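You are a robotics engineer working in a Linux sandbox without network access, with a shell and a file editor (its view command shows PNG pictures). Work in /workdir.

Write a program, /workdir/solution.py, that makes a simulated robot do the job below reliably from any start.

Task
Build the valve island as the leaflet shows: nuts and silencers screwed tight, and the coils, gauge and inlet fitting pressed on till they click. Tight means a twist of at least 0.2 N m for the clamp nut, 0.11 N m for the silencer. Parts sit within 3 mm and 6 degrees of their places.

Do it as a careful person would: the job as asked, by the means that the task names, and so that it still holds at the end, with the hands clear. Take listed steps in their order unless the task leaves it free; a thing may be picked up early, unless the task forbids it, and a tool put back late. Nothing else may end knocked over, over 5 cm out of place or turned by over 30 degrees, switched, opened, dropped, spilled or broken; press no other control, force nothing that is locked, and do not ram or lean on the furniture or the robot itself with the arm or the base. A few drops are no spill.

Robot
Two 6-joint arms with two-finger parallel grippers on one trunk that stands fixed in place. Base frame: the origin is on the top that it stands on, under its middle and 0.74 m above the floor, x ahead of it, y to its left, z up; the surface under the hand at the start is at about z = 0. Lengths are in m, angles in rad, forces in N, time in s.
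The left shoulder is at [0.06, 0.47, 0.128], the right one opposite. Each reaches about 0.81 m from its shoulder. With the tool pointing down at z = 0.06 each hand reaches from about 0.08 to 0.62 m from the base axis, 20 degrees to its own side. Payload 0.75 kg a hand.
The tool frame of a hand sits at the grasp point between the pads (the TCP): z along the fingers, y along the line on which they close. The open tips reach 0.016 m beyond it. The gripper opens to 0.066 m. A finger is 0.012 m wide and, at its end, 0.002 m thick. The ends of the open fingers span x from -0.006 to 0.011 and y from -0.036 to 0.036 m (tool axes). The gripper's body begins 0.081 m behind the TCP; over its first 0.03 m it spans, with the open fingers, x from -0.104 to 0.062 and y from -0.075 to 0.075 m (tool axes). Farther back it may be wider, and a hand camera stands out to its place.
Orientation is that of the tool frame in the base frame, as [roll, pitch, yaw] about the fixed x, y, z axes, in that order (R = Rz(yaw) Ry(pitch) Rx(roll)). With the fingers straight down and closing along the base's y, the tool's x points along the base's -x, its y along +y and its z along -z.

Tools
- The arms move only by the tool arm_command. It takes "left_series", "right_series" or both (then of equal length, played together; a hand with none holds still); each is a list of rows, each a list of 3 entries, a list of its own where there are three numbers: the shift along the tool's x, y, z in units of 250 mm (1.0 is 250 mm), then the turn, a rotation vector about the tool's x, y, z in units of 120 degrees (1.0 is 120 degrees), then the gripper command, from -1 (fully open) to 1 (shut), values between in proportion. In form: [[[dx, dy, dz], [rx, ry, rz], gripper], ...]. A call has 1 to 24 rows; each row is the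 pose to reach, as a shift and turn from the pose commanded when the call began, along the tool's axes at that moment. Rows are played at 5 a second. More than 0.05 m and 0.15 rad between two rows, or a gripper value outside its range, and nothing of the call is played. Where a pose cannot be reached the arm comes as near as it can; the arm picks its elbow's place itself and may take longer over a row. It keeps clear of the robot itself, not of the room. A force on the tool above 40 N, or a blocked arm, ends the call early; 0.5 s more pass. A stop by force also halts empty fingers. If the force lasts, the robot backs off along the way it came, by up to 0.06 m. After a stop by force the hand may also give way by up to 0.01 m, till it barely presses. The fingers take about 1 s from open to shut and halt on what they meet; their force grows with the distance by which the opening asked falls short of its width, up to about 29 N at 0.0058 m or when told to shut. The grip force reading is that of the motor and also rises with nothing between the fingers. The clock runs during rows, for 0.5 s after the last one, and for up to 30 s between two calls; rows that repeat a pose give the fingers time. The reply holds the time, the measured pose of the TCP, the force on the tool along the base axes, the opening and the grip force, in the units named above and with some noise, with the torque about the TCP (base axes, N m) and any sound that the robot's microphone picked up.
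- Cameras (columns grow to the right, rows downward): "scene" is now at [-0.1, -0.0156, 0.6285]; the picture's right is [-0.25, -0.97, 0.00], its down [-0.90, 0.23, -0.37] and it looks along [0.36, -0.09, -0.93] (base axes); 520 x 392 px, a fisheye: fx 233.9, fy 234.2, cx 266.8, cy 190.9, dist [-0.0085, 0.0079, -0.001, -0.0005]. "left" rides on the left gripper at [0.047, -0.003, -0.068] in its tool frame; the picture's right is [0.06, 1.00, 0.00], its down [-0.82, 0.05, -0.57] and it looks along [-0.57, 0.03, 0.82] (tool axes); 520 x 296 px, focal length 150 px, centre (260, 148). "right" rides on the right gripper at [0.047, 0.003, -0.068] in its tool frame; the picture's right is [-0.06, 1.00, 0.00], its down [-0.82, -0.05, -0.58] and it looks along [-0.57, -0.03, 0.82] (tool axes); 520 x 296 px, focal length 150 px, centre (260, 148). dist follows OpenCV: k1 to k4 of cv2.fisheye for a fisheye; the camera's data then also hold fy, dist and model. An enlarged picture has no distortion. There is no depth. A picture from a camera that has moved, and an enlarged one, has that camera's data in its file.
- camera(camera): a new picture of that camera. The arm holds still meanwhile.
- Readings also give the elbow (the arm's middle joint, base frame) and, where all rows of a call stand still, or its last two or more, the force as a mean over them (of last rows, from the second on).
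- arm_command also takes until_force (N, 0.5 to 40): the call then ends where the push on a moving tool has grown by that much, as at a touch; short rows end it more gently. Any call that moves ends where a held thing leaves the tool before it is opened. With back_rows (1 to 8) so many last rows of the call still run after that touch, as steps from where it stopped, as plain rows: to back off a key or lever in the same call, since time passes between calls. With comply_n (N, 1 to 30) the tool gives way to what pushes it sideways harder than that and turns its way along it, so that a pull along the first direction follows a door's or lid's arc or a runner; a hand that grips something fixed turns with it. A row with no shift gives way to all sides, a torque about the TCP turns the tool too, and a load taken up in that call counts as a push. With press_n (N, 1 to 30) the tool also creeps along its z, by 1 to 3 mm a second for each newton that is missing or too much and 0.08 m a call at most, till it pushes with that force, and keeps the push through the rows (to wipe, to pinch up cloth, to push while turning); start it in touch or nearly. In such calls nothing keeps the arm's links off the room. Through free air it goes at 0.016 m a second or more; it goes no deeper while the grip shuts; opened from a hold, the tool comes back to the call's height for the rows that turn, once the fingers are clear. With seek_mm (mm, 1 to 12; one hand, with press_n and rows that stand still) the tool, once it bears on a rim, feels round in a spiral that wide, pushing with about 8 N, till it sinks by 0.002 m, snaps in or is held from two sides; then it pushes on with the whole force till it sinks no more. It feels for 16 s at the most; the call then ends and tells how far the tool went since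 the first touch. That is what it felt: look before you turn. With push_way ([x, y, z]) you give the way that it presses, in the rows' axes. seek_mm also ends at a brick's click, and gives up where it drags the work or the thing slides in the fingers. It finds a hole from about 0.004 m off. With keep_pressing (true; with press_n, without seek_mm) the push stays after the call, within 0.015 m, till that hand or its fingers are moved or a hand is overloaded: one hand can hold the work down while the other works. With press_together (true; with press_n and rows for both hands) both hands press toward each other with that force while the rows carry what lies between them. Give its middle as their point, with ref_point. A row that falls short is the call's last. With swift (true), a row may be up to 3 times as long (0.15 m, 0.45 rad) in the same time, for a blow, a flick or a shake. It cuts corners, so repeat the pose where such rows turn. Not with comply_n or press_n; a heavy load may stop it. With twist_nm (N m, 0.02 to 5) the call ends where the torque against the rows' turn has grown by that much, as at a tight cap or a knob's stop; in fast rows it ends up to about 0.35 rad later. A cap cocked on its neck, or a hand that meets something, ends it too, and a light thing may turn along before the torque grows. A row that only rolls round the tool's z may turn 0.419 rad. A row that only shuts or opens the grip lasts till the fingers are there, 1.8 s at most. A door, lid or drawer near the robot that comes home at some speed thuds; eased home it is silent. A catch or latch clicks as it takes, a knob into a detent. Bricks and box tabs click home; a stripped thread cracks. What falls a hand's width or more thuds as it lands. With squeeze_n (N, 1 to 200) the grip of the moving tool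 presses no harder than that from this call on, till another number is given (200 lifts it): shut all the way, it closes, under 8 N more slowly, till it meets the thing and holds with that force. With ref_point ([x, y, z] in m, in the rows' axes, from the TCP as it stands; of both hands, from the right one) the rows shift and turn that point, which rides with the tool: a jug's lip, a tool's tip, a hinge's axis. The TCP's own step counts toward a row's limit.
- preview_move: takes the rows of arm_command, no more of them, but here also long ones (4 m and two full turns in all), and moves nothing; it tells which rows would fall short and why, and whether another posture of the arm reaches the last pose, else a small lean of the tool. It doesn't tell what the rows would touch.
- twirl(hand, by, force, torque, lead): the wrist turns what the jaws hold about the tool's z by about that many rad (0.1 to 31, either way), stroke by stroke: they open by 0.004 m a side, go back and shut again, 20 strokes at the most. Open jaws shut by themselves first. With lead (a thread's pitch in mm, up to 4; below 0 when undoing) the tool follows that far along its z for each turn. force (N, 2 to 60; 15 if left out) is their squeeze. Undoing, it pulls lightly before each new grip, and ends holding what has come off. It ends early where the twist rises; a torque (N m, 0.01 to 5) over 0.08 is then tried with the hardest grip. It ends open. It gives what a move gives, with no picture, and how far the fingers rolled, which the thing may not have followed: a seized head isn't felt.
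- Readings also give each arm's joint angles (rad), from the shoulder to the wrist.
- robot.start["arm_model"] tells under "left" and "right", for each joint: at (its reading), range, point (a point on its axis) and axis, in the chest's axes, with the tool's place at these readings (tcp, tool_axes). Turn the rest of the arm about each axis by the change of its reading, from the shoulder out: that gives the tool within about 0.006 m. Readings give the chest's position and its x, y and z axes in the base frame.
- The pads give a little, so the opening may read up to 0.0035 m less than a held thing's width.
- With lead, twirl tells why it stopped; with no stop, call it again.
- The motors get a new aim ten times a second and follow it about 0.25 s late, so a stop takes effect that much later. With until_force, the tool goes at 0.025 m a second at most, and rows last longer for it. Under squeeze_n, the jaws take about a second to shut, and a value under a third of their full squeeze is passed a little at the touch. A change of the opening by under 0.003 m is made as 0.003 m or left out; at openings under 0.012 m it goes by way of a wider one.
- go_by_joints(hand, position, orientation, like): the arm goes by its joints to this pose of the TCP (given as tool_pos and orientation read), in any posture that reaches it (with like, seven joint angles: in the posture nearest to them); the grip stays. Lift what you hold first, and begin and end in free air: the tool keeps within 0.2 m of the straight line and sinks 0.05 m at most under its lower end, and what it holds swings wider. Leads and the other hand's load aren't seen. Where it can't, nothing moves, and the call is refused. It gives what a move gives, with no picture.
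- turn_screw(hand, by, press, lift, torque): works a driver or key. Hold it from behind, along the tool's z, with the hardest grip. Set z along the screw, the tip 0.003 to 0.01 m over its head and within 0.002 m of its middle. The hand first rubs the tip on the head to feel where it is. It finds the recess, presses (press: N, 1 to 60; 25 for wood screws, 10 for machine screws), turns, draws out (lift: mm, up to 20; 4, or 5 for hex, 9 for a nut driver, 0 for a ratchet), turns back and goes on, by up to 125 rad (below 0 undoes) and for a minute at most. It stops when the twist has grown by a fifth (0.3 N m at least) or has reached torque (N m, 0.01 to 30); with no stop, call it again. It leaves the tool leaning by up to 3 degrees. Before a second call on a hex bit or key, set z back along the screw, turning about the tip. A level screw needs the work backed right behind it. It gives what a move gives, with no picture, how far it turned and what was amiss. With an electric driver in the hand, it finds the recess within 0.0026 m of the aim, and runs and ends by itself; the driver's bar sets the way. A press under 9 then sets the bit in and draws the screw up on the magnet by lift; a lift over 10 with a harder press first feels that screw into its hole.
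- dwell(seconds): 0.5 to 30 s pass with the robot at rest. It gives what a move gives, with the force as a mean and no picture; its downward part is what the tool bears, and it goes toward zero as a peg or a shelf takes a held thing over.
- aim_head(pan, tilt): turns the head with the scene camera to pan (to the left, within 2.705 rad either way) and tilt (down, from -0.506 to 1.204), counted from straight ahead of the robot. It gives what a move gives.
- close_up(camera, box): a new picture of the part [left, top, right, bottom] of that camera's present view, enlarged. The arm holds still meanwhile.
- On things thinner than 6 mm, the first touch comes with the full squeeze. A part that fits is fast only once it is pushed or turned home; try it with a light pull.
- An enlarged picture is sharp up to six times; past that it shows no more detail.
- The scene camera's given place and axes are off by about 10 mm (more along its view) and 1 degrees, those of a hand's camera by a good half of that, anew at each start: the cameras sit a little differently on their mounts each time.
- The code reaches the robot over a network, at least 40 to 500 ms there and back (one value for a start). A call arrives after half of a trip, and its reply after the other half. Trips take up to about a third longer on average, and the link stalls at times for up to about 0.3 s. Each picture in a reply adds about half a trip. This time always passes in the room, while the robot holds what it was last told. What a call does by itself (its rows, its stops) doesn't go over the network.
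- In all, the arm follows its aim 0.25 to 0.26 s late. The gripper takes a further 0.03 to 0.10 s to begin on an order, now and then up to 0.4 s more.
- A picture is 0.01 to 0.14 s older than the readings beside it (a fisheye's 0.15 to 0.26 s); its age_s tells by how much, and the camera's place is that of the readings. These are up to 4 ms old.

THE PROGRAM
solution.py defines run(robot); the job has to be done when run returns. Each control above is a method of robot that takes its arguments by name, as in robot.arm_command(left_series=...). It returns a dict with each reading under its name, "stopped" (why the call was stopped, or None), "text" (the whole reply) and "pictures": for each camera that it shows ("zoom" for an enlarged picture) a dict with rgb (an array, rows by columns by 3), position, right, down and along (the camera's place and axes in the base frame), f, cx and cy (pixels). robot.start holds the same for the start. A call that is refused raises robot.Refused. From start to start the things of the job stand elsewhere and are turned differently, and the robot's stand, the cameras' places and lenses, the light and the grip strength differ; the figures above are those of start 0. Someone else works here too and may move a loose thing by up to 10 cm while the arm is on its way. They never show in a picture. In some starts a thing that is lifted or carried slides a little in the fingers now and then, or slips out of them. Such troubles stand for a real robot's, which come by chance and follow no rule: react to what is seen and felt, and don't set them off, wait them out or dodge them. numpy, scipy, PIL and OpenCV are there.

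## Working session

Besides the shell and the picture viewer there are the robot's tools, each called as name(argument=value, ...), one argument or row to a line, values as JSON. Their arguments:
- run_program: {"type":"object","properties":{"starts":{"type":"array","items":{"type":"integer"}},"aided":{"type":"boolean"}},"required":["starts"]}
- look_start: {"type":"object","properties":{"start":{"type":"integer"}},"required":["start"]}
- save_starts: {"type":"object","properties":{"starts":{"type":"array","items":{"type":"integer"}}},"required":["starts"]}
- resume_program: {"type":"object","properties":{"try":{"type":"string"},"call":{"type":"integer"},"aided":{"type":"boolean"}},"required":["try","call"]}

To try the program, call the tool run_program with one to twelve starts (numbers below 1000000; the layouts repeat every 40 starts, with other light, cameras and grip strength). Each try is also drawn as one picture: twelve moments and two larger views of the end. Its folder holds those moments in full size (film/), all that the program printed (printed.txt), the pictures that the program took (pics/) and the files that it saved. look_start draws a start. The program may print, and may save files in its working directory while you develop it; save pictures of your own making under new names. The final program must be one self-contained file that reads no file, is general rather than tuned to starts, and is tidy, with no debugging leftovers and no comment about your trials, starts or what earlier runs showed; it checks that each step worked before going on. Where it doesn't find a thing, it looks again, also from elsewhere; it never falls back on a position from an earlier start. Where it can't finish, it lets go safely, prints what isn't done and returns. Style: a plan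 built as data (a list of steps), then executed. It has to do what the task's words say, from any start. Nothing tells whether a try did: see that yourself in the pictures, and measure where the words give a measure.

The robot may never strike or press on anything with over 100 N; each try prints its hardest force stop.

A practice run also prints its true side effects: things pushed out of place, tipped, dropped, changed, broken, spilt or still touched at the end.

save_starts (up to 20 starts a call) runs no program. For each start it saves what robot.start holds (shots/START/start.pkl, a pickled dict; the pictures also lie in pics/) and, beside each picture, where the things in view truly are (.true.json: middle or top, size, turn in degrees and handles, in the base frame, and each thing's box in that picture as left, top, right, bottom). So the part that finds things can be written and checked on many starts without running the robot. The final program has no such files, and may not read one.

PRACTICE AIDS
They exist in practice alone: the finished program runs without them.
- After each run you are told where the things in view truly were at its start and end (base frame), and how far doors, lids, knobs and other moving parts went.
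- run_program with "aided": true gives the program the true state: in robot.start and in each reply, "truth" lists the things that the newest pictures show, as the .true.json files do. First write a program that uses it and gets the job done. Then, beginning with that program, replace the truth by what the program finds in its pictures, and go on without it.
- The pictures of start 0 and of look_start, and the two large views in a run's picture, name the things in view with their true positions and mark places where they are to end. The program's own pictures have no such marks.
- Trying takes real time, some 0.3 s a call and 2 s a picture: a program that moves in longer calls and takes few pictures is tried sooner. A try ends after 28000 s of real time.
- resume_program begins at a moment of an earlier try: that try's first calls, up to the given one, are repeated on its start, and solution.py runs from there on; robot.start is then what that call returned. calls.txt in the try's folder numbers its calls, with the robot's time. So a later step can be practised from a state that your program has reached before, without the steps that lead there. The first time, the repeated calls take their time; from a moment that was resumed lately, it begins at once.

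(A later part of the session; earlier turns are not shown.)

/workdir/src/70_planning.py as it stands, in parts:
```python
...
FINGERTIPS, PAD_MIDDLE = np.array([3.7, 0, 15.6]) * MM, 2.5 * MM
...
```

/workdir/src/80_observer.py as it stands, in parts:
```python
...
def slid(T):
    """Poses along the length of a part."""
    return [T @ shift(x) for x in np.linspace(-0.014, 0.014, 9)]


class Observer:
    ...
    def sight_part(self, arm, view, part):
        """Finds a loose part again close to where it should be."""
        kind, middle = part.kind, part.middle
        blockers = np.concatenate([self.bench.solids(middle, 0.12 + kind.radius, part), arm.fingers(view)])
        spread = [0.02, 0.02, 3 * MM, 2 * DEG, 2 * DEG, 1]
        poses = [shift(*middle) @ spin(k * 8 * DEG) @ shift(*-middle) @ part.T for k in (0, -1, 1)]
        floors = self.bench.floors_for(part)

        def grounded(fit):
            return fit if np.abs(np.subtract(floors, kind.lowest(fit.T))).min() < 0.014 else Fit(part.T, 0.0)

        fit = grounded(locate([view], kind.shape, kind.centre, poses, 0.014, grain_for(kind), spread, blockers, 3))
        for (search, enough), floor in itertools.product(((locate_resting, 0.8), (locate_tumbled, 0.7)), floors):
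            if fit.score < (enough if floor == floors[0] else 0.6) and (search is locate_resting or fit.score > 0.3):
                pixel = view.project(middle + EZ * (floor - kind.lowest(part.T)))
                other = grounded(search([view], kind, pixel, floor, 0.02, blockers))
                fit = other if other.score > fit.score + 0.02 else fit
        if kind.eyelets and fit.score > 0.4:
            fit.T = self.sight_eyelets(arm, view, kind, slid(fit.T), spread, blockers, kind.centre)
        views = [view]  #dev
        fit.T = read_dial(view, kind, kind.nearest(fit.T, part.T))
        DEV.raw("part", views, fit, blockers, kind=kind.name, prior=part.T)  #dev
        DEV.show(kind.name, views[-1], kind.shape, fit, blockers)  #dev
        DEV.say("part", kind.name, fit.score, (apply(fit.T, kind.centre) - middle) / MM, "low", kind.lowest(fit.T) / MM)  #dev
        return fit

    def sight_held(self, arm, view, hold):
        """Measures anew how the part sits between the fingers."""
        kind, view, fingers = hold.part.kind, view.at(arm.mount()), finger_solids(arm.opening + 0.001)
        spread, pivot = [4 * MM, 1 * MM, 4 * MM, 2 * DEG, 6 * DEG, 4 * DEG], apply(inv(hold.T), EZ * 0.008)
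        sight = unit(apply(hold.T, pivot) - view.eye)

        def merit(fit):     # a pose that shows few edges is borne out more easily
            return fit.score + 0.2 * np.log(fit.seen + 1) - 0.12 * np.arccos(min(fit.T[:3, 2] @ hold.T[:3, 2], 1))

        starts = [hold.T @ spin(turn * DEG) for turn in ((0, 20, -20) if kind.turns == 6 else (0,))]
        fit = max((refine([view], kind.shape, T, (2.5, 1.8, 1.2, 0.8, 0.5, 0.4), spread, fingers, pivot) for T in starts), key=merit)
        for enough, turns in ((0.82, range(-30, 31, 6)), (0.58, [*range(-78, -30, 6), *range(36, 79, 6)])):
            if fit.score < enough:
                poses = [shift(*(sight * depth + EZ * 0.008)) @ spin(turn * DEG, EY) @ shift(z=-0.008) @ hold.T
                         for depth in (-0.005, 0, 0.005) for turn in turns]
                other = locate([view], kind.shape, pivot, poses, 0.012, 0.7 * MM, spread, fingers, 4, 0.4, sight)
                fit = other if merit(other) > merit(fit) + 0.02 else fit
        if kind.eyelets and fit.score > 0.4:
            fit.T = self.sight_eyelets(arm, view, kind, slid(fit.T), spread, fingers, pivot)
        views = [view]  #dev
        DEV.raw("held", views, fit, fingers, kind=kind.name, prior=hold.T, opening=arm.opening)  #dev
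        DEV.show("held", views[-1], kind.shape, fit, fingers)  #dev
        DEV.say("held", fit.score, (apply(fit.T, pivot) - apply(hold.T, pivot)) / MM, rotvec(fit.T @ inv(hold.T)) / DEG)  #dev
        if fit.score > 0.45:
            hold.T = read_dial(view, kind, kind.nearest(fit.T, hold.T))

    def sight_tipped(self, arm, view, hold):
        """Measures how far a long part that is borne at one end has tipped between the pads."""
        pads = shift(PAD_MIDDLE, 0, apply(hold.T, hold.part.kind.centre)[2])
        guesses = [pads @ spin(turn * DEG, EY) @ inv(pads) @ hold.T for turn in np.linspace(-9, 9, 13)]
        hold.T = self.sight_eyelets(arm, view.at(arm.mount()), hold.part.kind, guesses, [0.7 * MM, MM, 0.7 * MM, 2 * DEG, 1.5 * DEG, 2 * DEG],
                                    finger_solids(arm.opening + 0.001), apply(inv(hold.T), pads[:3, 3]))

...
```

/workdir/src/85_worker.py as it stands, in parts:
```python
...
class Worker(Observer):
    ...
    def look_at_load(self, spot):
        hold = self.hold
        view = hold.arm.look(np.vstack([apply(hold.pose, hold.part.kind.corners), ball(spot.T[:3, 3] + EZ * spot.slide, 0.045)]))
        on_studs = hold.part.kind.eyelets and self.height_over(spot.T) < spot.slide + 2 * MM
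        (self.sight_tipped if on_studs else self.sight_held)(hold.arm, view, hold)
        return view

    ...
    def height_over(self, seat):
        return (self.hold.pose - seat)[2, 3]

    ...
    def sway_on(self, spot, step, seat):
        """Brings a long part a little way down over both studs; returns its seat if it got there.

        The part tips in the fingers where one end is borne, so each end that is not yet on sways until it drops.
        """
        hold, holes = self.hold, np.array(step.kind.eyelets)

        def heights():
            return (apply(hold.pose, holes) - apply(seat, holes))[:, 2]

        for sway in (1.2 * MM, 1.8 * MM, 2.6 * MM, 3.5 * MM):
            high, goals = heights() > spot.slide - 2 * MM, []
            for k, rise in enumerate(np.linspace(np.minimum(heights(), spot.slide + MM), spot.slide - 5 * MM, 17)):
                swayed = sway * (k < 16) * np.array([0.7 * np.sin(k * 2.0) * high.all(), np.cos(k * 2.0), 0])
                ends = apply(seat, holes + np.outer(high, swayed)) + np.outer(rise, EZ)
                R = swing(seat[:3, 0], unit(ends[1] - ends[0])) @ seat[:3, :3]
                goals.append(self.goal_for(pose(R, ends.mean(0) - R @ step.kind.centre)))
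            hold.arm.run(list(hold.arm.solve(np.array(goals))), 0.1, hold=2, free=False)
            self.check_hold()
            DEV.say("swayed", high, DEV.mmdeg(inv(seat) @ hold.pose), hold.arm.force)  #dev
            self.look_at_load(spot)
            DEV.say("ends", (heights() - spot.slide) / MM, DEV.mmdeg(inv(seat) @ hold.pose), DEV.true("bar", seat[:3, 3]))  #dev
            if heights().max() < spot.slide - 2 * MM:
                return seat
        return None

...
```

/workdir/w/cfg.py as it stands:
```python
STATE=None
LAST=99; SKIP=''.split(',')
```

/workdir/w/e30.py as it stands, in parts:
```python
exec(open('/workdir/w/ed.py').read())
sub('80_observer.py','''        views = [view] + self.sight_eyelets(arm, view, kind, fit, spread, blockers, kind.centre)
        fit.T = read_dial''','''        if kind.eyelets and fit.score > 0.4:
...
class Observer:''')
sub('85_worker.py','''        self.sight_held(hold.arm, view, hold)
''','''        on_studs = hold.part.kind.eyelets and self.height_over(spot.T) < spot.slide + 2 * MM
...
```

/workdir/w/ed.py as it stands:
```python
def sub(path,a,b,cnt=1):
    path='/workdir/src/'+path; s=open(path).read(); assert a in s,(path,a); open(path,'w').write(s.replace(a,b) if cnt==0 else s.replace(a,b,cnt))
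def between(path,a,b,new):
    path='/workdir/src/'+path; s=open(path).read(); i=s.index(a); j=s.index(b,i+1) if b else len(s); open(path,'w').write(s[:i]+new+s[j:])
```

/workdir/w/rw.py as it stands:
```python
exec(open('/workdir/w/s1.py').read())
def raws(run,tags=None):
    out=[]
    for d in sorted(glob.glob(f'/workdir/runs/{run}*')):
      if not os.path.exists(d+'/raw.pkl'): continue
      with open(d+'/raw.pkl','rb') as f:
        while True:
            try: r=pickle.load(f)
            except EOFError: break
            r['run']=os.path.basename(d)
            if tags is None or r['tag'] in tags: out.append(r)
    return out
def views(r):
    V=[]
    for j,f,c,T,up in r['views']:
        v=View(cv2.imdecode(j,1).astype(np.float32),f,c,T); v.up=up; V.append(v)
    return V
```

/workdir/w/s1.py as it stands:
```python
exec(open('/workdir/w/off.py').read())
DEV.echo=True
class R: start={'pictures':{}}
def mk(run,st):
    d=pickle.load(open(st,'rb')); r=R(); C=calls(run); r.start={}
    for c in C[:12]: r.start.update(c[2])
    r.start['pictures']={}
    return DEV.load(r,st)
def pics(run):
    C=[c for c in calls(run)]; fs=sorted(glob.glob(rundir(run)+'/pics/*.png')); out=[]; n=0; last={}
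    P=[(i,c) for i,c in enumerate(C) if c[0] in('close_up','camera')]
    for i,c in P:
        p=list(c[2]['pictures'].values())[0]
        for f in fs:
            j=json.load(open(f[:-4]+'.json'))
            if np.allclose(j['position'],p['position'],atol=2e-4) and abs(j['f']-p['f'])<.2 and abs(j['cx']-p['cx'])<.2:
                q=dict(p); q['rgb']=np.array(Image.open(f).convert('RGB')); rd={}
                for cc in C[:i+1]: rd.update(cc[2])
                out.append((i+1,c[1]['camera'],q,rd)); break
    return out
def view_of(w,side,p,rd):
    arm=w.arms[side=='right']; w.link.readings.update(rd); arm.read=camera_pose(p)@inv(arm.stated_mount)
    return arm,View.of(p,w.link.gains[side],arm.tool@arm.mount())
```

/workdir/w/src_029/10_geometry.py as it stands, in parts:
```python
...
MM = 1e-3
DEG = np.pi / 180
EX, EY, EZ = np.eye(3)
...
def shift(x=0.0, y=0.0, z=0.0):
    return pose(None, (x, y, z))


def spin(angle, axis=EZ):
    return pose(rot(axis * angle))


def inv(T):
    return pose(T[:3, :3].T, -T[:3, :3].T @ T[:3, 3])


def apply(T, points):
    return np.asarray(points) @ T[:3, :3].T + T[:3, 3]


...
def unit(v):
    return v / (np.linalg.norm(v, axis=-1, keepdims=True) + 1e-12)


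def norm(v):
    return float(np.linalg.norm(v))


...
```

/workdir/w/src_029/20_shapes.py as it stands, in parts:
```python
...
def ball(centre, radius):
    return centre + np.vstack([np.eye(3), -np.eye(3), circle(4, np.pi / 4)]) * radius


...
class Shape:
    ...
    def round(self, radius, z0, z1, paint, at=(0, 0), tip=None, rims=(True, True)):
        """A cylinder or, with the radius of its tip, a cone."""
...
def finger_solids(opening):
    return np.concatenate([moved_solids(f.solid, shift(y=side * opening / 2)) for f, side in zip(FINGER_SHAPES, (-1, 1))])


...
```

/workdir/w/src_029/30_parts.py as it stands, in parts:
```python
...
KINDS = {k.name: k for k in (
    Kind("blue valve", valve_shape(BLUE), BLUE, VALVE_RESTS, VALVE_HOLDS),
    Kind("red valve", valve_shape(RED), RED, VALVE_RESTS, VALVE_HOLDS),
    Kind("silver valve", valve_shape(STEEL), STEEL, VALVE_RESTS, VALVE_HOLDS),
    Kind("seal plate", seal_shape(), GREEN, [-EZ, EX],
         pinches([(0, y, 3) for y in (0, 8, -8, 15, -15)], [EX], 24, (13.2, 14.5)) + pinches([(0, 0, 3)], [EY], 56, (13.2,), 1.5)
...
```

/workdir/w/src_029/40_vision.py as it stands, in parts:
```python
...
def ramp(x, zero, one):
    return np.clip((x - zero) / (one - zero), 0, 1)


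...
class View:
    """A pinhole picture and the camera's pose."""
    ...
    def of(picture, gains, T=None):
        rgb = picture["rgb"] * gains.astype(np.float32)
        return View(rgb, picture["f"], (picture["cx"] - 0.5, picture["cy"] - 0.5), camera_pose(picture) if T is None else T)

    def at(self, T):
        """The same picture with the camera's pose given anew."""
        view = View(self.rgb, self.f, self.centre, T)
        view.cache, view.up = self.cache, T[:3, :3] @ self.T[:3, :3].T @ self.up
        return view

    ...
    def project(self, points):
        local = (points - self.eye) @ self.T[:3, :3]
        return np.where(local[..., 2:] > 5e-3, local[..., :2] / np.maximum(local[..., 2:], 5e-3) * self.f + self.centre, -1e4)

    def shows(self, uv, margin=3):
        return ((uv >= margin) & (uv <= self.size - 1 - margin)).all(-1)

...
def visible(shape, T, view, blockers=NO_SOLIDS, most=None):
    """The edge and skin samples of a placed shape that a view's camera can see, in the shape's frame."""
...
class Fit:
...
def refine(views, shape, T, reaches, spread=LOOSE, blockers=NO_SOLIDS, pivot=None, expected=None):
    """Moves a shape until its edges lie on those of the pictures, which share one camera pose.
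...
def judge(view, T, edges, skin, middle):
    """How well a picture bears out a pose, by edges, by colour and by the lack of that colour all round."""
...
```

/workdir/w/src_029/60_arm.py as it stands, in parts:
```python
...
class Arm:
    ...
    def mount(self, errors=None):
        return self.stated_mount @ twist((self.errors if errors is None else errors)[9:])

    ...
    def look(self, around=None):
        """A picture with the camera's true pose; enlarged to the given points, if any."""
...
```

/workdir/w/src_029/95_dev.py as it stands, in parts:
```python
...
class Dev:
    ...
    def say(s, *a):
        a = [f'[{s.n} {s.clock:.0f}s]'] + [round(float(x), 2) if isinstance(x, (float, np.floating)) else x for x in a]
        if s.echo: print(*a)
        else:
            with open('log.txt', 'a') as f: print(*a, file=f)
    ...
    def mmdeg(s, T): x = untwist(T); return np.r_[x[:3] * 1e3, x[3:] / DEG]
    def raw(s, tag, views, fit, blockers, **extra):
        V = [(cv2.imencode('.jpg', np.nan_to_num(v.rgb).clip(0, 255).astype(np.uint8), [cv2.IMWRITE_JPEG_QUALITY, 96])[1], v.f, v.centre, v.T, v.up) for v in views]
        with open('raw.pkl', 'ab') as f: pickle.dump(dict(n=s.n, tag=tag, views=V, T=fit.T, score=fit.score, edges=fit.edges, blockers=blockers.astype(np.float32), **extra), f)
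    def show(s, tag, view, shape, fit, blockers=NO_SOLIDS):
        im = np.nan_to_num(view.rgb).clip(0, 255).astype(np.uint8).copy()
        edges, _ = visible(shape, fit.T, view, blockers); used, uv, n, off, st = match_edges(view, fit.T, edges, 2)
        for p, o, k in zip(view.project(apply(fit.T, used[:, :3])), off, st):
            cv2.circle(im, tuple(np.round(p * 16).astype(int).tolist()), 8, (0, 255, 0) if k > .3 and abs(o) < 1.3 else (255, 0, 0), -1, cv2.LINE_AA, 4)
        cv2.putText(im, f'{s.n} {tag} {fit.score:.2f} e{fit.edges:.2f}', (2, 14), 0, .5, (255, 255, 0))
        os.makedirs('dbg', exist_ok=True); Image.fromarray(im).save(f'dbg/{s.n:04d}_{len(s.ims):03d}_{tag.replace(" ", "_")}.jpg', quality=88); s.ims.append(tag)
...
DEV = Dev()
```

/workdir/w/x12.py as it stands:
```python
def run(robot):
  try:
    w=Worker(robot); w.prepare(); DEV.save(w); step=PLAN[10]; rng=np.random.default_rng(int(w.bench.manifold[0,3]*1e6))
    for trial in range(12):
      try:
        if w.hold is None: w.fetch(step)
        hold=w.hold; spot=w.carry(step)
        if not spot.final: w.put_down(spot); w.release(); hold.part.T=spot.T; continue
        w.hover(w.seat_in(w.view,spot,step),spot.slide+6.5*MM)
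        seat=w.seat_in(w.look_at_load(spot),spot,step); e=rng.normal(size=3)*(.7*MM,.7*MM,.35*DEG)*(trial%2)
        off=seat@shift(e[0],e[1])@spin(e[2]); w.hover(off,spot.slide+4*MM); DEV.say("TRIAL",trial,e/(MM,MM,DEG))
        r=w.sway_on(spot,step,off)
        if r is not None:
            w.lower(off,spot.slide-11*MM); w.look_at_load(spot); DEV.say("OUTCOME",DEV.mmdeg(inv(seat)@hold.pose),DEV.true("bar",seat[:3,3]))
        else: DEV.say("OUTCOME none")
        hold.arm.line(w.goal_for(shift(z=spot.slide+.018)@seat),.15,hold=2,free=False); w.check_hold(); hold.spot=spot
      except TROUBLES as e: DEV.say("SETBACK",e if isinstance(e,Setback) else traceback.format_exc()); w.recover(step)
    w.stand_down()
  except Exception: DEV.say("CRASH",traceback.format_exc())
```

View /workdir/w/a.png

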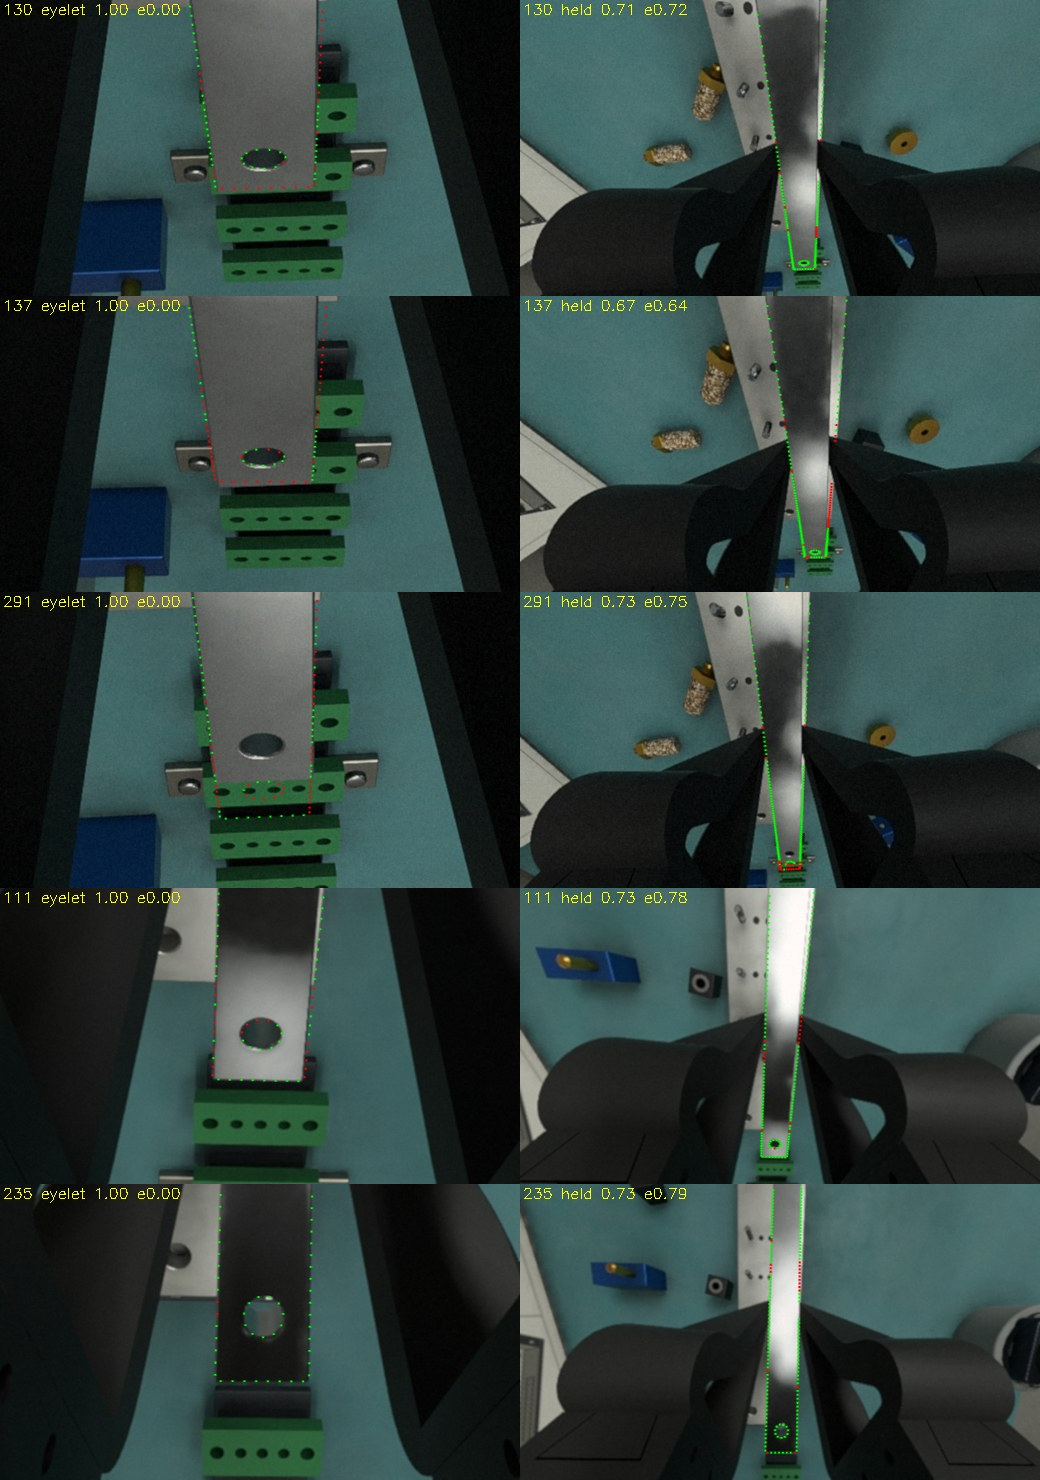

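```bash
cd /workdir/w; export OMP_NUM_THREADS=1 OPENBLAS_NUM_THREADS=1; cat > g2.py <<'E'
exec(open('/workdir/w/rw.py').read())
kind=KINDS['clamp bar']; spread=[4 * MM, 1 * MM, 4 * MM, 2 * DEG, 6 * DEG, 4 * DEG]
def desc(T):
    e=apply(T,np.array(kind.eyelets)); e=e[np.argsort(e[:,0])]; d=unit(e[1]-e[0]); z0=(e[0]+d*(-e[0,0]/d[0]))
    return np.r_[e[0]/MM, z0[1:]/MM, np.arcsin(d[2])/DEG]
for run in sys.argv[1:]:
  R=raws(run,['eyelet','held']); D=[]
  for r,h in zip(R,R[1:]):
    if r['tag']!='eyelet' or h['tag']!='held' or h['n']!=r['n']: continue
    V=views(r); T0=r['prior']; pivot=apply(inv(h['prior']),EZ*.008); B=r['blockers']
    def bo(T):
        c=judge(V[-1],T,*visible(kind.shape,T,V[-1],B),apply(T,pivot)); return c.edges*c.seen*(.88+.12*(norm(apply(T,kind.eyelets[0])-apply(T0,kind.eyelets[0]))<3*MM)),c.edges
    P=[refine(V[1:] or V,kind.shape,G,(2.6,2,1.4,.9,.6),spread,B,pivot).T for G in slid(T0)]
    T1=max(P,key=lambda T:bo(T)[0])
    T2=refine(V,kind.shape,T1,(.6,.5,.4),spread,B,pivot).T
    D.append((r['n'],desc(r['T']),desc(T1),desc(T2)))
    if '27' in run or '21' in run: print(r['n'],*['%s %.2f'%(np.round(desc(T),1),bo(T)[1]) for T in (r['T'],T1,T2)])
  pairs=[(a,b) for a,b in zip(D,D[1:]) if b[0]-a[0]<10]
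  for k in (1,2,3): print(run,k,np.round(np.sqrt(np.mean([(a[k]-b[k])**2 for a,b in pairs],0)),2))
E
(python3 g2.py 030_start27 030_start24 030_start25 > o1.txt &  python3 g2.py 030_start21 030_start28 030_start30 > o2.txt; wait); sed 's/  */ /g' o1.txt o2.txt
```

```text
53 [-93.8 -0.7 10.8 0.2 11.2 0.2] 0.76 [-94.2 -0.6 11. -0.3 12.1 0.6] 0.77 [-94.5 -0.8 11.2 0.1 11.6 0.3] 0.75
60 [-93.3 -0.4 10.6 0.7 8.4 -1.3] 0.91 [-94.5 -0.4 11.2 -0.1 12.3 0.6] 0.94 [-94.2 -0.5 11.1 0.3 11.5 0.2] 0.94
76 [-90.2 -0.5 8.7 0.8 8. -0.4] 0.76 [-96.1 -0.3 12.2 0.6 17. 2.9] 0.88 [-96.5 -0.3 12.4 0.8 17. 2.7] 0.91
80 [-91.2 -0.2 9.6 1. 6.4 -2. ] 0.89 [-94.1 -0.3 11.3 0.4 11.2 -0. ] 0.94 [-94.4 -0.4 11.5 0.5 11.1 -0.2] 0.94
90 [-93.5 0.3 16.7 0.6 11. -3.5] 0.92 [-94.3 0.4 17.2 0.1 11.8 -3.3] 0.92 [-93.9 0.3 16.9 0.6 11.1 -3.6] 0.92
103 [-94.2 0.3 17.1 0.4 12.2 -3. ] 0.95 [-96. 0.3 18.2 0.7 14.6 -2.2] 0.96 [-95.4 0.3 17.8 0.4 12.5 -3.2] 0.95
108 [-91.3 0.3 15.3 0.9 8.3 -4.4] 0.86 [-94.4 0.3 17.3 0. 12.6 -2.9] 0.91 [-94. 0.2 16.9 0.5 11.7 -3.2] 0.90
114 [-92.5 0.3 20.3 0.6 11. -5.7] 0.90 [-93.4 0.3 20.8 0.2 12.9 -4.8] 0.91 [-94.6 0.2 21.6 0.3 13.1 -5.2] 0.90
126 [-93.3 0.3 21.7 0.8 10. -7.2] 0.93 [-95.1 0.4 22.9 0.6 13.2 -5.9] 0.94 [-95.1 0.3 22.9 0.6 12. -6.5] 0.93
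130 [-91. 0.3 20.4 1.2 6.6 -8.6] 0.82 [-94.7 0.3 22.5 0.8 15.7 -4.1] 0.93 [-95.4 0.2 22.8 1.1 15.8 -4.2] 0.92
137 [-88.3 0.4 25.1 1.7 3.4 -13.8] 0.74 [-92.3 0.4 27.7 0.3 12.1 -9.6] 0.89 [-91.7 0.3 27.3 0.6 11.3 -9.9] 0.88
141 [-86.2 0.5 34. 2. 2.3 -20.2] 0.68 [-89.8 0.5 36.3 0.4 11.5 -15.4] 0.89 [-89. 0.3 35.8 0.6 11.3 -15.4] 0.89
146 [-84.5 0.4 45. 1.7 4.3 -25.7] 0.70 [-86.6 0.4 46.4 0.4 11.8 -21.8] 0.88 [-85.8 0.3 45.9 0.6 11.2 -22. ] 0.88
151 [-83.4 0.4 55.2 1.3 7.3 -29.9] 0.72 [-85. 0.6 56.4 0.5 11.1 -28.1] 0.80 [-82.5 0.5 54.3 0.6 11.1 -27.6] 0.80
155 [-83.9 0.6 55.7 0.6 12. -27.5] 0.78 [-85.1 0.6 56.7 0.6 13.1 -27.1] 0.78 [-86.7 0.6 58.4 0.5 12.5 -27.9] 0.78
162 [-81.6 0.6 53.5 0.6 11.6 -27.2] 0.81 [-84.2 0.6 55.9 0.6 11.2 -28. ] 0.80 [-83.2 0.5 55. 0.5 11.7 -27.5] 0.81
178 [-81.8 0.5 53.6 0.5 11.8 -27. ] 0.75 [-83.4 0.6 54.9 0.5 11.7 -27.4] 0.74 [-83. 0.5 54.7 0.5 12. -27.2] 0.74
182 [-82.2 0.6 53.9 0.6 11.7 -27.2] 0.79 [-84.6 0.6 56.1 0.6 11.2 -28. ] 0.78 [-82.9 0.5 54.6 0.5 11.8 -27.3] 0.79
208 [-80.5 0.2 60.1 0.5 12.1 -30.8] 0.76 [-80.4 0.2 60.1 0.5 11.8 -31. ] 0.76 [-80.2 0.1 59.9 0.5 12.2 -30.8] 0.75
212 [-78.9 0.2 58.8 0.5 12. -30.6] 0.76 [-79. 0.2 58.8 0.5 12. -30.7] 0.75 [-79.9 0.1 59.8 0.5 12.1 -30.8] 0.76
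237 [-79.6 0.4 64.3 0.5 12.2 -33.2] 0.69 [-80.5 0.4 65.1 0.5 11.9 -33.5] 0.68 [-80.8 0.3 65.5 0.5 12.4 -33.3] 0.68
245 [-78.5 0.4 64.4 0.5 12.4 -33.5] 0.74 [-79.2 0.4 65.1 0.6 11.9 -33.9] 0.74 [-78.3 0.3 64.3 0.5 12.5 -33.5] 0.75
263 [-71.2 -0.1 69.2 0.5 12.9 -38.4] 0.69 [-72.2 -0.1 70.4 0.6 12.8 -38.6] 0.70 [-71.4 -0.1 69.4 0.5 12.9 -38.4] 0.69
268 [-72.9 -0.1 71. 0.6 12.8 -38.6] 0.79 [-73.1 -0.1 71.3 0.6 12.6 -38.8] 0.80 [-72.3 -0.1 70.4 0.6 12.8 -38.5] 0.79
285 [-92.2 0. 10.9 0.9 9.1 -1.1] 0.88 [-96.2 0.1 13.2 0.7 15.7 1.5] 0.93 [-95.5 0.1 12.7 0.5 12.9 0.2] 0.91
291 [-112.5 -0.2 13.8 1.2 6.1 -3.9] 0.75 [-95.1 0.1 12.5 0.7 14.2 1. ] 0.95 [-94.7 0.1 12.2 0.5 12.7 0.3] 0.94
317 [-103.8 6.3 -19.8 2.5 -1.5 10. ] 0.50 [-103.5 6.3 -17.9 2.9 -2.9 8.2] 0.48 [-105.6 6. -17.3 2.5 -1.6 8.5] 0.47
320 [-97.1 7.2 -22.8 3.2 -6.2 9.6] 0.50 [-106.3 7.4 -21.9 5.8 -21.9 -0. ] 0.57 [-104.7 7.4 -22.5 5.5 -24.4 -1. ] 0.57
324 [-76.9 7.8 -26.7 3.9 -11. 11.5] 0.49 [-99.4 7.3 -16.7 3.7 -14.9 1.1] 0.48 [-103.4 7. -15.5 4.2 -14.2 0.7] 0.49
332 [-72.4 5.4 -27.8 3.8 -13.7 11. ] 0.35 [-83.1 4.9 -28.7 5.2 -26.2 1.7] 0.39 [-81.4 5.3 -29.3 5.3 -27.8 1. ] 0.39
358 [-62.8 8. -14.3 4.7 -10.1 3.8] 0.48 [-82.7 7.9 -12.8 6.2 -12.8 -0. ] 0.42 [-82.8 7.9 -12.8 6.3 -12.9 -0.1] 0.42
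364 [-79.1 3.6 -4.4 0.7 -12.4 -5.8] 0.41 [-69.5 4. -9.3 4.2 -18.8 -7.8] 0.46 [-68.7 3.8 -9.7 4.2 -19.6 -8.2] 0.46
372 [-58.2 9.7 -13.1 7.7 -2.4 10.5] 0.48 [-70.1 10.5 -17.3 7.3 -4.3 10.6] 0.45 [-68.7 10.4 -18. 7.3 -6.3 9.7] 0.46
030_start27 1 [8.82 1.75 5.25 1.81 3.5 4.88]
030_start27 2 [5.06 1.76 5.28 1.2 6.39 5.48]
030_start27 3 [6.07 1.78 5.62 1.13 7.25 5.49]
030_start24 1 [0.79 0.11 0.34 0.06 0.31 0.26]
030_start24 2 [1.01 0.14 0.45 0.4 1.23 0.41]
030_start24 3 [1.16 0.16 0.5 0.19 1.33 0.69]
030_start25 1 [1.53 0.13 2.26 0.16 1.56 1.28]
030_start25 2 [1.38 0.11 2.22 0.24 1.17 1.58]
030_start25 3 [1.12 0.12 2.09 0.09 0.63 1.28]
52 [-76.1 -0.2 -7.8 0.3 14.4 16.2] 0.94 [-76.7 -0.2 -7.4 0.5 16.2 17.1] 0.94 [-76.1 -0.1 -7.8 0.3 14.4 16.2] 0.94
60 [-74.5 -0.3 -8.5 0.2 13.7 16.6] 0.94 [-75.2 -0.3 -8.1 -0.1 14.9 17. ] 0.93 [-74.5 -0.4 -8.5 0.2 13.7 16.6] 0.93
78 [-74.8 0. -8.7 0.4 13.9 16.8] 0.95 [-75.1 0.1 -8.5 0.4 15.3 17.6] 0.95 [-75.1 0.1 -8.5 0.4 14.3 16.9] 0.95
84 [-71.5 0.2 -10.2 0.6 10.5 16.1] 0.89 [-69.7 0. -11. 0.7 8.4 15.5] 0.90 [-71.3 0.3 -10.3 0.6 10.3 16.1] 0.89
103 [-74.1 0.3 -9.6 0.6 10.5 15.2] 0.89 [-73. 0.3 -9.8 0.4 13.1 17.4] 0.94 [-74.3 0.5 -9.2 0.4 15.1 18.1] 0.94
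111 [-69.9 0.5 -11.2 0.8 7.4 14.9] 0.89 [-69.4 0.3 -11.3 0.8 8.5 15.9] 0.90 [-69.9 0.4 -11.2 0.7 7.4 14.9] 0.89
141 [-71. 0.5 -15.9 0.4 16.2 24.4] 0.92 [-69.9 0.3 -16.4 0.7 14.6 23.9] 0.90 [-71. 0.5 -15.9 0.4 16.1 24.3] 0.91
145 [-69.8 0.9 -16.7 0.5 13.9 23.7] 0.87 [-69.4 0.8 -16.9 0.6 12.1 22.7] 0.88 [-69.9 0.9 -16.7 0.5 13.9 23.6] 0.87
151 [-68.8 0.9 -17.1 0.7 10.8 22.1] 0.84 [-66.7 0.9 -18. 0.8 7.3 20.8] 0.88 [-66.6 0.9 -18. 0.8 7.1 20.7] 0.87
168 [-70. 0.6 -16.9 0.5 13.3 23.4] 0.89 [-69.7 0.6 -17. 0.4 12.6 23. ] 0.89 [-69.9 0.6 -16.9 0.5 13.3 23.4] 0.89
171 [-69.7 0.6 -17. 0.5 13.9 23.9] 0.88 [-69.2 0.5 -17.2 0.5 12.5 23.3] 0.88 [-69.6 0.6 -17. 0.5 13.9 24. ] 0.88
177 [-66.5 0.8 -18.2 0.7 9.4 22.5] 0.82 [-65.8 0.6 -18.6 0.8 6.6 21. ] 0.85 [-65.8 0.6 -18.6 0.8 6.5 20.9] 0.85
202 [-66.8 1.7 -22.7 0.6 14.1 28.8] 0.92 [-66.6 1.8 -22.8 0.3 14. 28.9] 0.93 [-66.8 1.7 -22.7 0.6 13.9 28.7] 0.92
206 [-66.3 1.5 -22.9 0.6 13.5 28.8] 0.93 [-66.8 1.5 -22.7 -0.1 15.3 29.6] 0.93 [-66.3 1.4 -22.9 0.6 13.5 28.8] 0.93
214 [-62.9 1.5 -24.2 0.8 7.7 26.9] 0.91 [-62.4 1.4 -24.4 0.6 6.7 26.5] 0.92 [-62.9 1.5 -24.2 0.8 7.7 26.9] 0.91
235 [-52.4 1.6 -25.3 0.3 16.4 38.5] 0.96 [-52.3 1.6 -25.4 0.1 17.1 39. ] 0.96 [-52.5 1.6 -25.3 0.3 16.8 38.7] 0.96
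030_start21 1 [2.46 0.19 1. 0.15 3.17 1.02]
030_start21 2 [3.04 0.2 1.29 0.39 4.82 1.74]
030_start21 3 [2.9 0.19 1.25 0.22 4.89 1.93]
030_start28 1 [0.65 0.12 0.32 0.06 0.21 0.22]
030_start28 2 [1.2 0.19 0.58 0.45 1.6 0.45]
030_start28 3 [0.68 0.12 0.32 0.06 0.22 0.23]
030_start30 1 [0.87 0.09 0.71 0.26 1.4 0.53]
030_start30 2 [12.72 0.07 2.5 0.16 3.71 3.04]
030_start30 3 [13.95 0.08 3.01 0.21 3.66 3.16]
```

```bash
cd /workdir; cat > w/e31.py <<'E'
exec(open('/workdir/w/ed.py').read())
sub('80_observer.py','''            fit.T = self.sight_eyelets(arm, view, kind, slid(fit.T), spread, blockers, kind.centre)
''','''            fit.T = self.sight_eyelets(arm, view, kind, slid(fit.T), spread, blockers, kind.centre).T
''')
sub('80_observer.py','''            fit.T = self.sight_eyelets(arm, view, kind, slid(fit.T), spread, fingers, pivot)
''','''            fit = max(self.sight_eyelets(arm, view, kind, slid(fit.T), spread, fingers, pivot), tipped, key=lambda f: f.score + 0.04 * (f is tipped))
''')
sub('80_observer.py','''    def sight_held(self, arm, view, hold):
        """Measures anew how the part sits between the fingers."""
        kind, view, fingers = hold.part.kind, view.at(arm.mount()), finger_solids(arm.opening + 0.001)
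''','''    def sight_held(self, arm, view, hold, borne):
        """Measures anew how the part sits between the fingers. A long part that is borne can only have tipped there."""
        kind, view, fingers = hold.part.kind, view.at(arm.mount()), finger_solids(arm.opening + 0.001)
        tipped = self.sight_tipped(arm, view, hold, fingers) if kind.eyelets else None
        if tipped is not None and (borne or tipped.score > 0.86):
            hold.T = tipped.T
            return
''')
between('80_observer.py','''    def sight_tipped''',None,'''    def sight_tipped(self, arm, view, hold, fingers):
        """Fits a long part that may have tipped about the middle of the pads."""
        pads = shift(PAD_MIDDLE, 0, apply(hold.T, hold.part.kind.centre)[2])
        guesses = [pads @ spin(turn * DEG, EY) @ inv(pads) @ hold.T for turn in np.linspace(-10.5, 10.5, 15)]
        spread = [0.8 * MM, MM, 0.7 * MM, 2 * DEG, 1.5 * DEG, 2 * DEG]
        return self.sight_eyelets(arm, view, hold.part.kind, guesses, spread, fingers, apply(inv(hold.T), pads[:3, 3]))

    @staticmethod
    def sight_eyelets(arm, view, kind, guesses, spread, blockers, pivot):
        """The fit of a long part that enlarged pictures of its holes bear out best; the middle guess is the likeliest."""
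        likeliest, wide = guesses[len(guesses) // 2], View.of(arm.lens, np.ones(3), view.T)
        holes, to_base = apply(likeliest, np.array(kind.eyelets)), arm.tool @ arm.mount() @ inv(view.T)
        zooms = [arm.look(apply(to_base, ball(hole, 0.025))).at(view.T) for hole in holes if wide.shows(wide.project(hole), -5)]

        def fitted(guess):
            T = refine([view] + zooms, kind.shape, guess, (2.6, 2, 1.4, 0.9, 0.6), spread, blockers, pivot).T
            checks = [judge(picture, T, *visible(kind.shape, T, picture, blockers), apply(T, pivot)) for picture in [view] + zooms * 2]
            return Fit(T, np.mean([check.edges * ramp(check.seen, 20, 80) for check in checks]))

        fits = [fitted(guess) for guess in guesses]
        fit = max(fits, key=lambda f: f.score - 0.05 * ramp(norm(apply(f.T, kind.eyelets[0]) - holes[0]), 2 * MM, 6 * MM))
        DEV.say("eyelet", np.round([100 * f.score for f in fits]).astype(int), fit.score, DEV.mmdeg(inv(likeliest) @ fit.T))  #dev
        DEV.raw("eyelet", [view] + zooms, fit, blockers, prior=likeliest)  #dev
        DEV.show("eyelet", (zooms or [view])[-1], kind.shape, fit, blockers)  #dev
        return fit
''')
sub('85_worker.py','''        on_studs = hold.part.kind.eyelets and self.height_over(spot.T) < spot.slide + 2 * MM
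        (self.sight_tipped if on_studs else self.sight_held)(hold.arm, view, hold)
''','''        self.sight_held(hold.arm, view, hold, borne=self.height_over(spot.T) < spot.slide + 3 * MM)
''')
sub('85_worker.py','''            high, goals = heights() > spot.slide - 2 * MM, []
            for k, rise in enumerate(np.linspace(np.minimum(heights(), spot.slide + MM), spot.slide - 5 * MM, 17)):
                swayed = sway * (k < 16) * np.array([0.7 * np.sin(k * 2.0) * high.all(), np.cos(k * 2.0), 0])
''','''            high, goals = heights() > spot.slide - 3 * MM, []
            top = np.clip(heights() + 1.5 * MM * high, spot.slide - 6.5 * MM, spot.slide + 2.5 * MM)
            for k, share in enumerate(np.r_[np.linspace(0, 0.55, 16), 0.7, 0.85, 1]):
                swayed = sway * (share < 1) * np.array([np.sin(k * 2.4) * high.all(), np.cos(k * 2.4), 0])
                rise = top + (spot.slide - 6.5 * MM - top) * share
''')
sub('85_worker.py','if heights().max() < spot.slide - 2 * MM:','if heights().max() < spot.slide - 3 * MM:')
E
python3 w/e31.py; grep -n "class Fit" -A8 src/40_vision.py; grep -n "^def judge" -A22 src/40_vision.py; grep -n "^def ramp" -A3 src/10_geometry.py; sed -i 's/for trial in range(12)/for trial in range(9)/' w/x12.py; ./build.sh dev w/cfg.py w/x12.py
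```

```text
191:class Fit:
192-    T: np.ndarray
193-    score: float
194-    edges: float = 0.0
195-    seen: float = 0.0                       # the length of edge in sight, mm
196-    information: np.ndarray = field(default=None, repr=False)
197-
198-
199-def refine(views, shape, T, reaches, spread=LOOSE, blockers=NO_SOLIDS, pivot=None, expected=None):
241:def judge(view, T, edges, skin, middle):
242-    """How well a picture bears out a pose, by edges, by colour and by the lack of that colour all round."""
243-    view = view.coarse(middle, 0.35 * MM)
244-    slack = max(0.9, 0.45 * MM * view.scale(middle))
245-    used, uv, normal, offset, strength = match_edges(view, T, edges, 2 * slack)
246-    pixels = view.project(apply(T, skin[:, :3]))
247-    shown = view.shows(pixels)
248-    if len(used) < 8:
249-        return Fit(T, 0.0)
250-    sharp = np.average(strength * np.exp(-0.5 * (offset / slack) ** 2), weights=used[:, 9])
251-    colour = np.average(view.paint_at(skin[shown, 4], pixels[shown]), weights=skin[shown, 3]) if shown.any() else 0
252-    border = np.abs(used[:, 6:9]).sum(1) > 0
253-    spill = np.average(view.paint_at(used[:, 10], uv + 3 * slack * normal), weights=used[:, 9] * border + 1e-9)
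254-    return Fit(T, 0.6 * sharp + 0.4 * colour - 0.15 * spill, sharp, used[:, 9].sum())
255-
256-
257-def sweep(view, shape, poses, middle, reach, grain, blockers=NO_SOLIDS, best=5):
258-    """Slides each pose across the line of sight; returns the best as (score, pose, new line of sight)."""
259-    radius = max(np.linalg.norm(apply(poses[0], shape.edge[:, :3]) - middle, axis=1).max(), 0.01)
260-    steps = int(np.ceil(reach / grain))
261-    half = int(1.15 * radius / grain) + 4
262-    small = view.facing(middle, grain, half + steps)
263-    maps = np.concatenate([small.edge_maps(), small.paints]).astype(np.float32)
2832 solution.py
```

run_program(
  starts=[64,65,27,21],
  aided=true,
)

```text
start 64: the program ran to its end; ended at 547 s after 300 calls; force stops 0; side effects: none; picture: runs/031_start64/film.png
truly, at the start (base frame, m): clamp bar middle [0.452, 0.038, 0.005], turned -91.0 degrees; seal plate middle [0.28, 0.337, 0.017], turned -90.0 degrees; blue valve middle [0.501, 0.316, 0.028], turned -94.0 degrees; seal plate middle [0.28, 0.289, 0.017], turned -90.0 degrees; red valve middle [0.536, 0.193, 0.028], turned 140.0 degrees; seal plate middle [0.28, 0.241, 0.017], turned -90.0 degrees; blue valve middle [0.1, -0.025, 0.028], turned -131.0 degrees; seal plate middle [0.28, 0.193, 0.017], turned -90.0 degrees; silver valve middle [0.413, 0.371, 0.028], turned -169.0 degrees; solenoid coil middle [0.306, -0.521, 0.013], turned -123.0 degrees; solenoid coil middle [0.237, -0.182, 0.013], turned 109.0 degrees; solenoid coil middle [0.16, -0.131, 0.013], turned 30.0 degrees; solenoid coil middle [0.408, -0.281, 0.013], turned 173.0 degrees; clamp nut middle [0.252, -0.103, 0.008], turned -163.0 degrees; clamp nut middle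 [0.401, 0.074, 0.008], turned -169.0 degrees; silencer middle [0.378, -0.181, 0.009], turned -14.0 degrees
truly, at the end (base frame, m): clamp bar middle [0.452, 0.036, 0.005], turned -91.0 degrees; seal plate middle [0.28, 0.337, 0.017], turned -90.0 degrees; blue valve middle [0.501, 0.316, 0.028], turned -94.0 degrees; seal plate middle [0.28, 0.289, 0.017], turned -90.0 degrees; red valve middle [0.536, 0.193, 0.028], turned 140.0 degrees; seal plate middle [0.28, 0.241, 0.017], turned -90.0 degrees; blue valve middle [0.1, -0.025, 0.028], turned -131.0 degrees; seal plate middle [0.28, 0.193, 0.017], turned -90.0 degrees; silver valve middle [0.413, 0.371, 0.028], turned -169.0 degrees; solenoid coil middle [0.306, -0.521, 0.013], turned -123.0 degrees; solenoid coil middle [0.237, -0.182, 0.013], turned 109.0 degrees; solenoid coil middle [0.16, -0.131, 0.013], turned 30.0 degrees; solenoid coil middle [0.408, -0.281, 0.013], turned 173.0 degrees; clamp nut middle [0.252, -0.103, 0.008], turned -163.0 degrees; clamp nut middle [0.401, 0.074, 0.008], turned -169.0 degrees; silencer middle [0.378, -0.181, 0.009], turned -14.0 degrees

start 65: the program ran to its end; ended at 636 s after 304 calls; force stops 0; side effects: none; picture: runs/031_start65/film.png
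truly, at the start (base frame, m): clamp bar middle [0.175, -0.017, 0.005], turned 86.0 degrees; seal plate middle [0.28, 0.287, 0.017], turned -90.0 degrees; blue valve middle [0.539, 0.232, 0.028], turned -42.0 degrees; seal plate middle [0.28, 0.239, 0.017], turned -90.0 degrees; red valve middle [0.365, -0.116, 0.028], turned 143.0 degrees; seal plate middle [0.28, 0.191, 0.017], turned -90.0 degrees; blue valve middle [0.312, 0.394, 0.028], turned -70.0 degrees; seal plate middle [0.28, 0.143, 0.017], turned -90.0 degrees; silver valve middle [0.443, 0.254, 0.028], turned -145.0 degrees; solenoid coil middle [0.444, -0.181, 0.013], turned -89.0 degrees; solenoid coil middle [0.472, -0.095, 0.013], turned 2.0 degrees; solenoid coil middle [0.552, -0.472, 0.013], turned -56.0 degrees; solenoid coil middle [0.396, -0.313, 0.013], turned -123.0 degrees; clamp nut middle [0.39, 0.004, 0.008], turned -23.0 degrees; clamp nut middle [0.417, 0.107, 0.008], turned -9.0 degrees; silencer middle [0.449, -0.417, 0.009], turned 10.0 degrees
truly, at the end (base frame, m): clamp bar middle [0.184, -0.017, 0.005], turned 86.0 degrees; seal plate middle [0.28, 0.287, 0.017], turned -90.0 degrees; blue valve middle [0.539, 0.232, 0.028], turned -42.0 degrees; seal plate middle [0.28, 0.239, 0.017], turned -90.0 degrees; red valve middle [0.365, -0.116, 0.028], turned 143.0 degrees; seal plate middle [0.28, 0.191, 0.017], turned -90.0 degrees; blue valve middle [0.312, 0.394, 0.028], turned -70.0 degrees; seal plate middle [0.28, 0.143, 0.017], turned -90.0 degrees; silver valve middle [0.443, 0.254, 0.028], turned -145.0 degrees; solenoid coil middle [0.444, -0.181, 0.013], turned -89.0 degrees; solenoid coil middle [0.472, -0.095, 0.013], turned 2.0 degrees; solenoid coil middle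 [0.552, -0.472, 0.013], turned -56.0 degrees; solenoid coil middle [0.396, -0.313, 0.013], turned -123.0 degrees; clamp nut middle [0.39, 0.004, 0.008], turned -23.0 degrees; clamp nut middle [0.417, 0.107, 0.008], turned -9.0 degrees; silencer middle [0.449, -0.417, 0.009], turned 10.0 degrees

start 27: the program ran to its end; ended at 465 s after 271 calls; force stops 0; side effects: none; picture: runs/031_start27/film.png
truly, at the start (base frame, m): clamp bar middle [0.49, -0.203, 0.005], turned -108.0 degrees; seal plate middle [0.28, 0.287, 0.017], turned -90.0 degrees; blue valve middle [0.122, 0.114, 0.028], turned 43.0 degrees; seal plate middle [0.28, 0.239, 0.017], turned -90.0 degrees; red valve middle [0.384, -0.221, 0.028], turned 154.0 degrees; seal plate middle [0.28, 0.191, 0.017], turned -90.0 degrees; blue valve middle [0.363, 0.261, 0.028], turned 91.0 degrees; seal plate middle [0.28, 0.143, 0.017], turned -90.0 degrees; silver valve middle [0.408, 0.338, 0.028], turned -149.0 degrees; solenoid coil middle [0.433, -0.355, 0.013], turned 7.0 degrees; solenoid coil middle [0.174, -0.522, 0.013], turned -163.0 degrees; solenoid coil middle [0.233, -0.041, 0.013], turned 71.0 degrees; solenoid coil middle [0.414, -0.45, 0.013], turned -116.0 degrees; clamp nut middle [0.561, 0.106, 0.008], turned -135.0 degrees; clamp nut middle [0.182, -0.055, 0.008], turned 79.0 degrees; silencer middle [0.423, -0.056, 0.009], turned -85.0 degrees
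truly, at the end (base frame, m): clamp bar middle [0.49, -0.202, 0.005], turned -108.0 degrees; seal plate middle [0.28, 0.287, 0.017], turned -90.0 degrees; blue valve middle [0.122, 0.114, 0.028], turned 43.0 degrees; seal plate middle [0.28, 0.239, 0.017], turned -90.0 degrees; red valve middle [0.384, -0.221, 0.028], turned 154.0 degrees; seal plate middle [0.28, 0.191, 0.017], turned -90.0 degrees; blue valve middle [0.363, 0.261, 0.028], turned 91.0 degrees; seal plate middle [0.28, 0.143, 0.017], turned -90.0 degrees; silver valve middle [0.408, 0.338, 0.028], turned -149.0 degrees; solenoid coil middle [0.433, -0.355, 0.013], turned 7.0 degrees; solenoid coil middle [0.174, -0.522, 0.013], turned -163.0 degrees; solenoid coil middle [0.233, -0.041, 0.013], turned 71.0 degrees; solenoid coil middle [0.414, -0.45, 0.013], turned -116.0 degrees; clamp nut middle [0.182, -0.055, 0.008], turned 79.0 degrees; silencer middle [0.423, -0.056, 0.009], turned -85.0 degrees; silencer middle [0.357, -0.112, 0.009], turned 143.0 degrees

start 21: the program ran to its end; ended at 731 s after 359 calls; force stops 0; side effects: none; picture: runs/031_start21/film.png
truly, at the start (base frame, m): clamp bar middle [0.5, 0.199, 0.005], turned 95.0 degrees; seal plate middle [0.28, 0.337, 0.017], turned -90.0 degrees; blue valve middle [0.464, -0.068, 0.028], turned 91.0 degrees; seal plate middle [0.28, 0.289, 0.017], turned -90.0 degrees; red valve middle [0.325, 0.42, 0.028], turned -83.0 degrees; seal plate middle [0.28, 0.241, 0.017], turned -90.0 degrees; blue valve middle [0.134, 0.248, 0.028], turned 130.0 degrees; seal plate middle [0.28, 0.193, 0.017], turned -90.0 degrees; silver valve middle [0.429, 0.085, 0.028], turned -137.0 degrees; solenoid coil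 middle [0.361, -0.06, 0.013], turned -102.0 degrees; solenoid coil middle [0.419, -0.241, 0.013], turned -60.0 degrees; solenoid coil middle [0.44, -0.169, 0.013], turned 102.0 degrees; solenoid coil middle [0.43, -0.506, 0.013], turned -142.0 degrees; clamp nut middle [0.494, 0.025, 0.008], turned -55.0 degrees; clamp nut middle [0.38, 0.015, 0.008], turned -162.0 degrees; silencer middle [0.515, -0.247, 0.009], turned 0.0 degrees
truly, at the end (base frame, m): clamp bar middle [0.501, 0.198, 0.005], turned 95.0 degrees; seal plate middle [0.28, 0.337, 0.017], turned -90.0 degrees; blue valve middle [0.464, -0.068, 0.028], turned 91.0 degrees; seal plate middle [0.28, 0.289, 0.017], turned -90.0 degrees; red valve middle [0.325, 0.42, 0.028], turned -83.0 degrees; seal plate middle [0.28, 0.241, 0.017], turned -90.0 degrees; blue valve middle [0.134, 0.248, 0.028], turned 130.0 degrees; seal plate middle [0.28, 0.193, 0.017], turned -90.0 degrees; silver valve middle [0.429, 0.085, 0.028], turned -137.0 degrees; solenoid coil middle [0.361, -0.06, 0.013], turned -102.0 degrees; solenoid coil middle [0.419, -0.241, 0.013], turned -60.0 degrees; solenoid coil middle [0.44, -0.169, 0.013], turned 102.0 degrees; solenoid coil middle [0.43, -0.506, 0.013], turned -142.0 degrees; clamp nut middle [0.494, 0.025, 0.008], turned -55.0 degrees; clamp nut middle [0.38, 0.015, 0.008], turned -162.0 degrees; silencer middle [0.515, -0.247, 0.009], turned 0.0 degrees
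```

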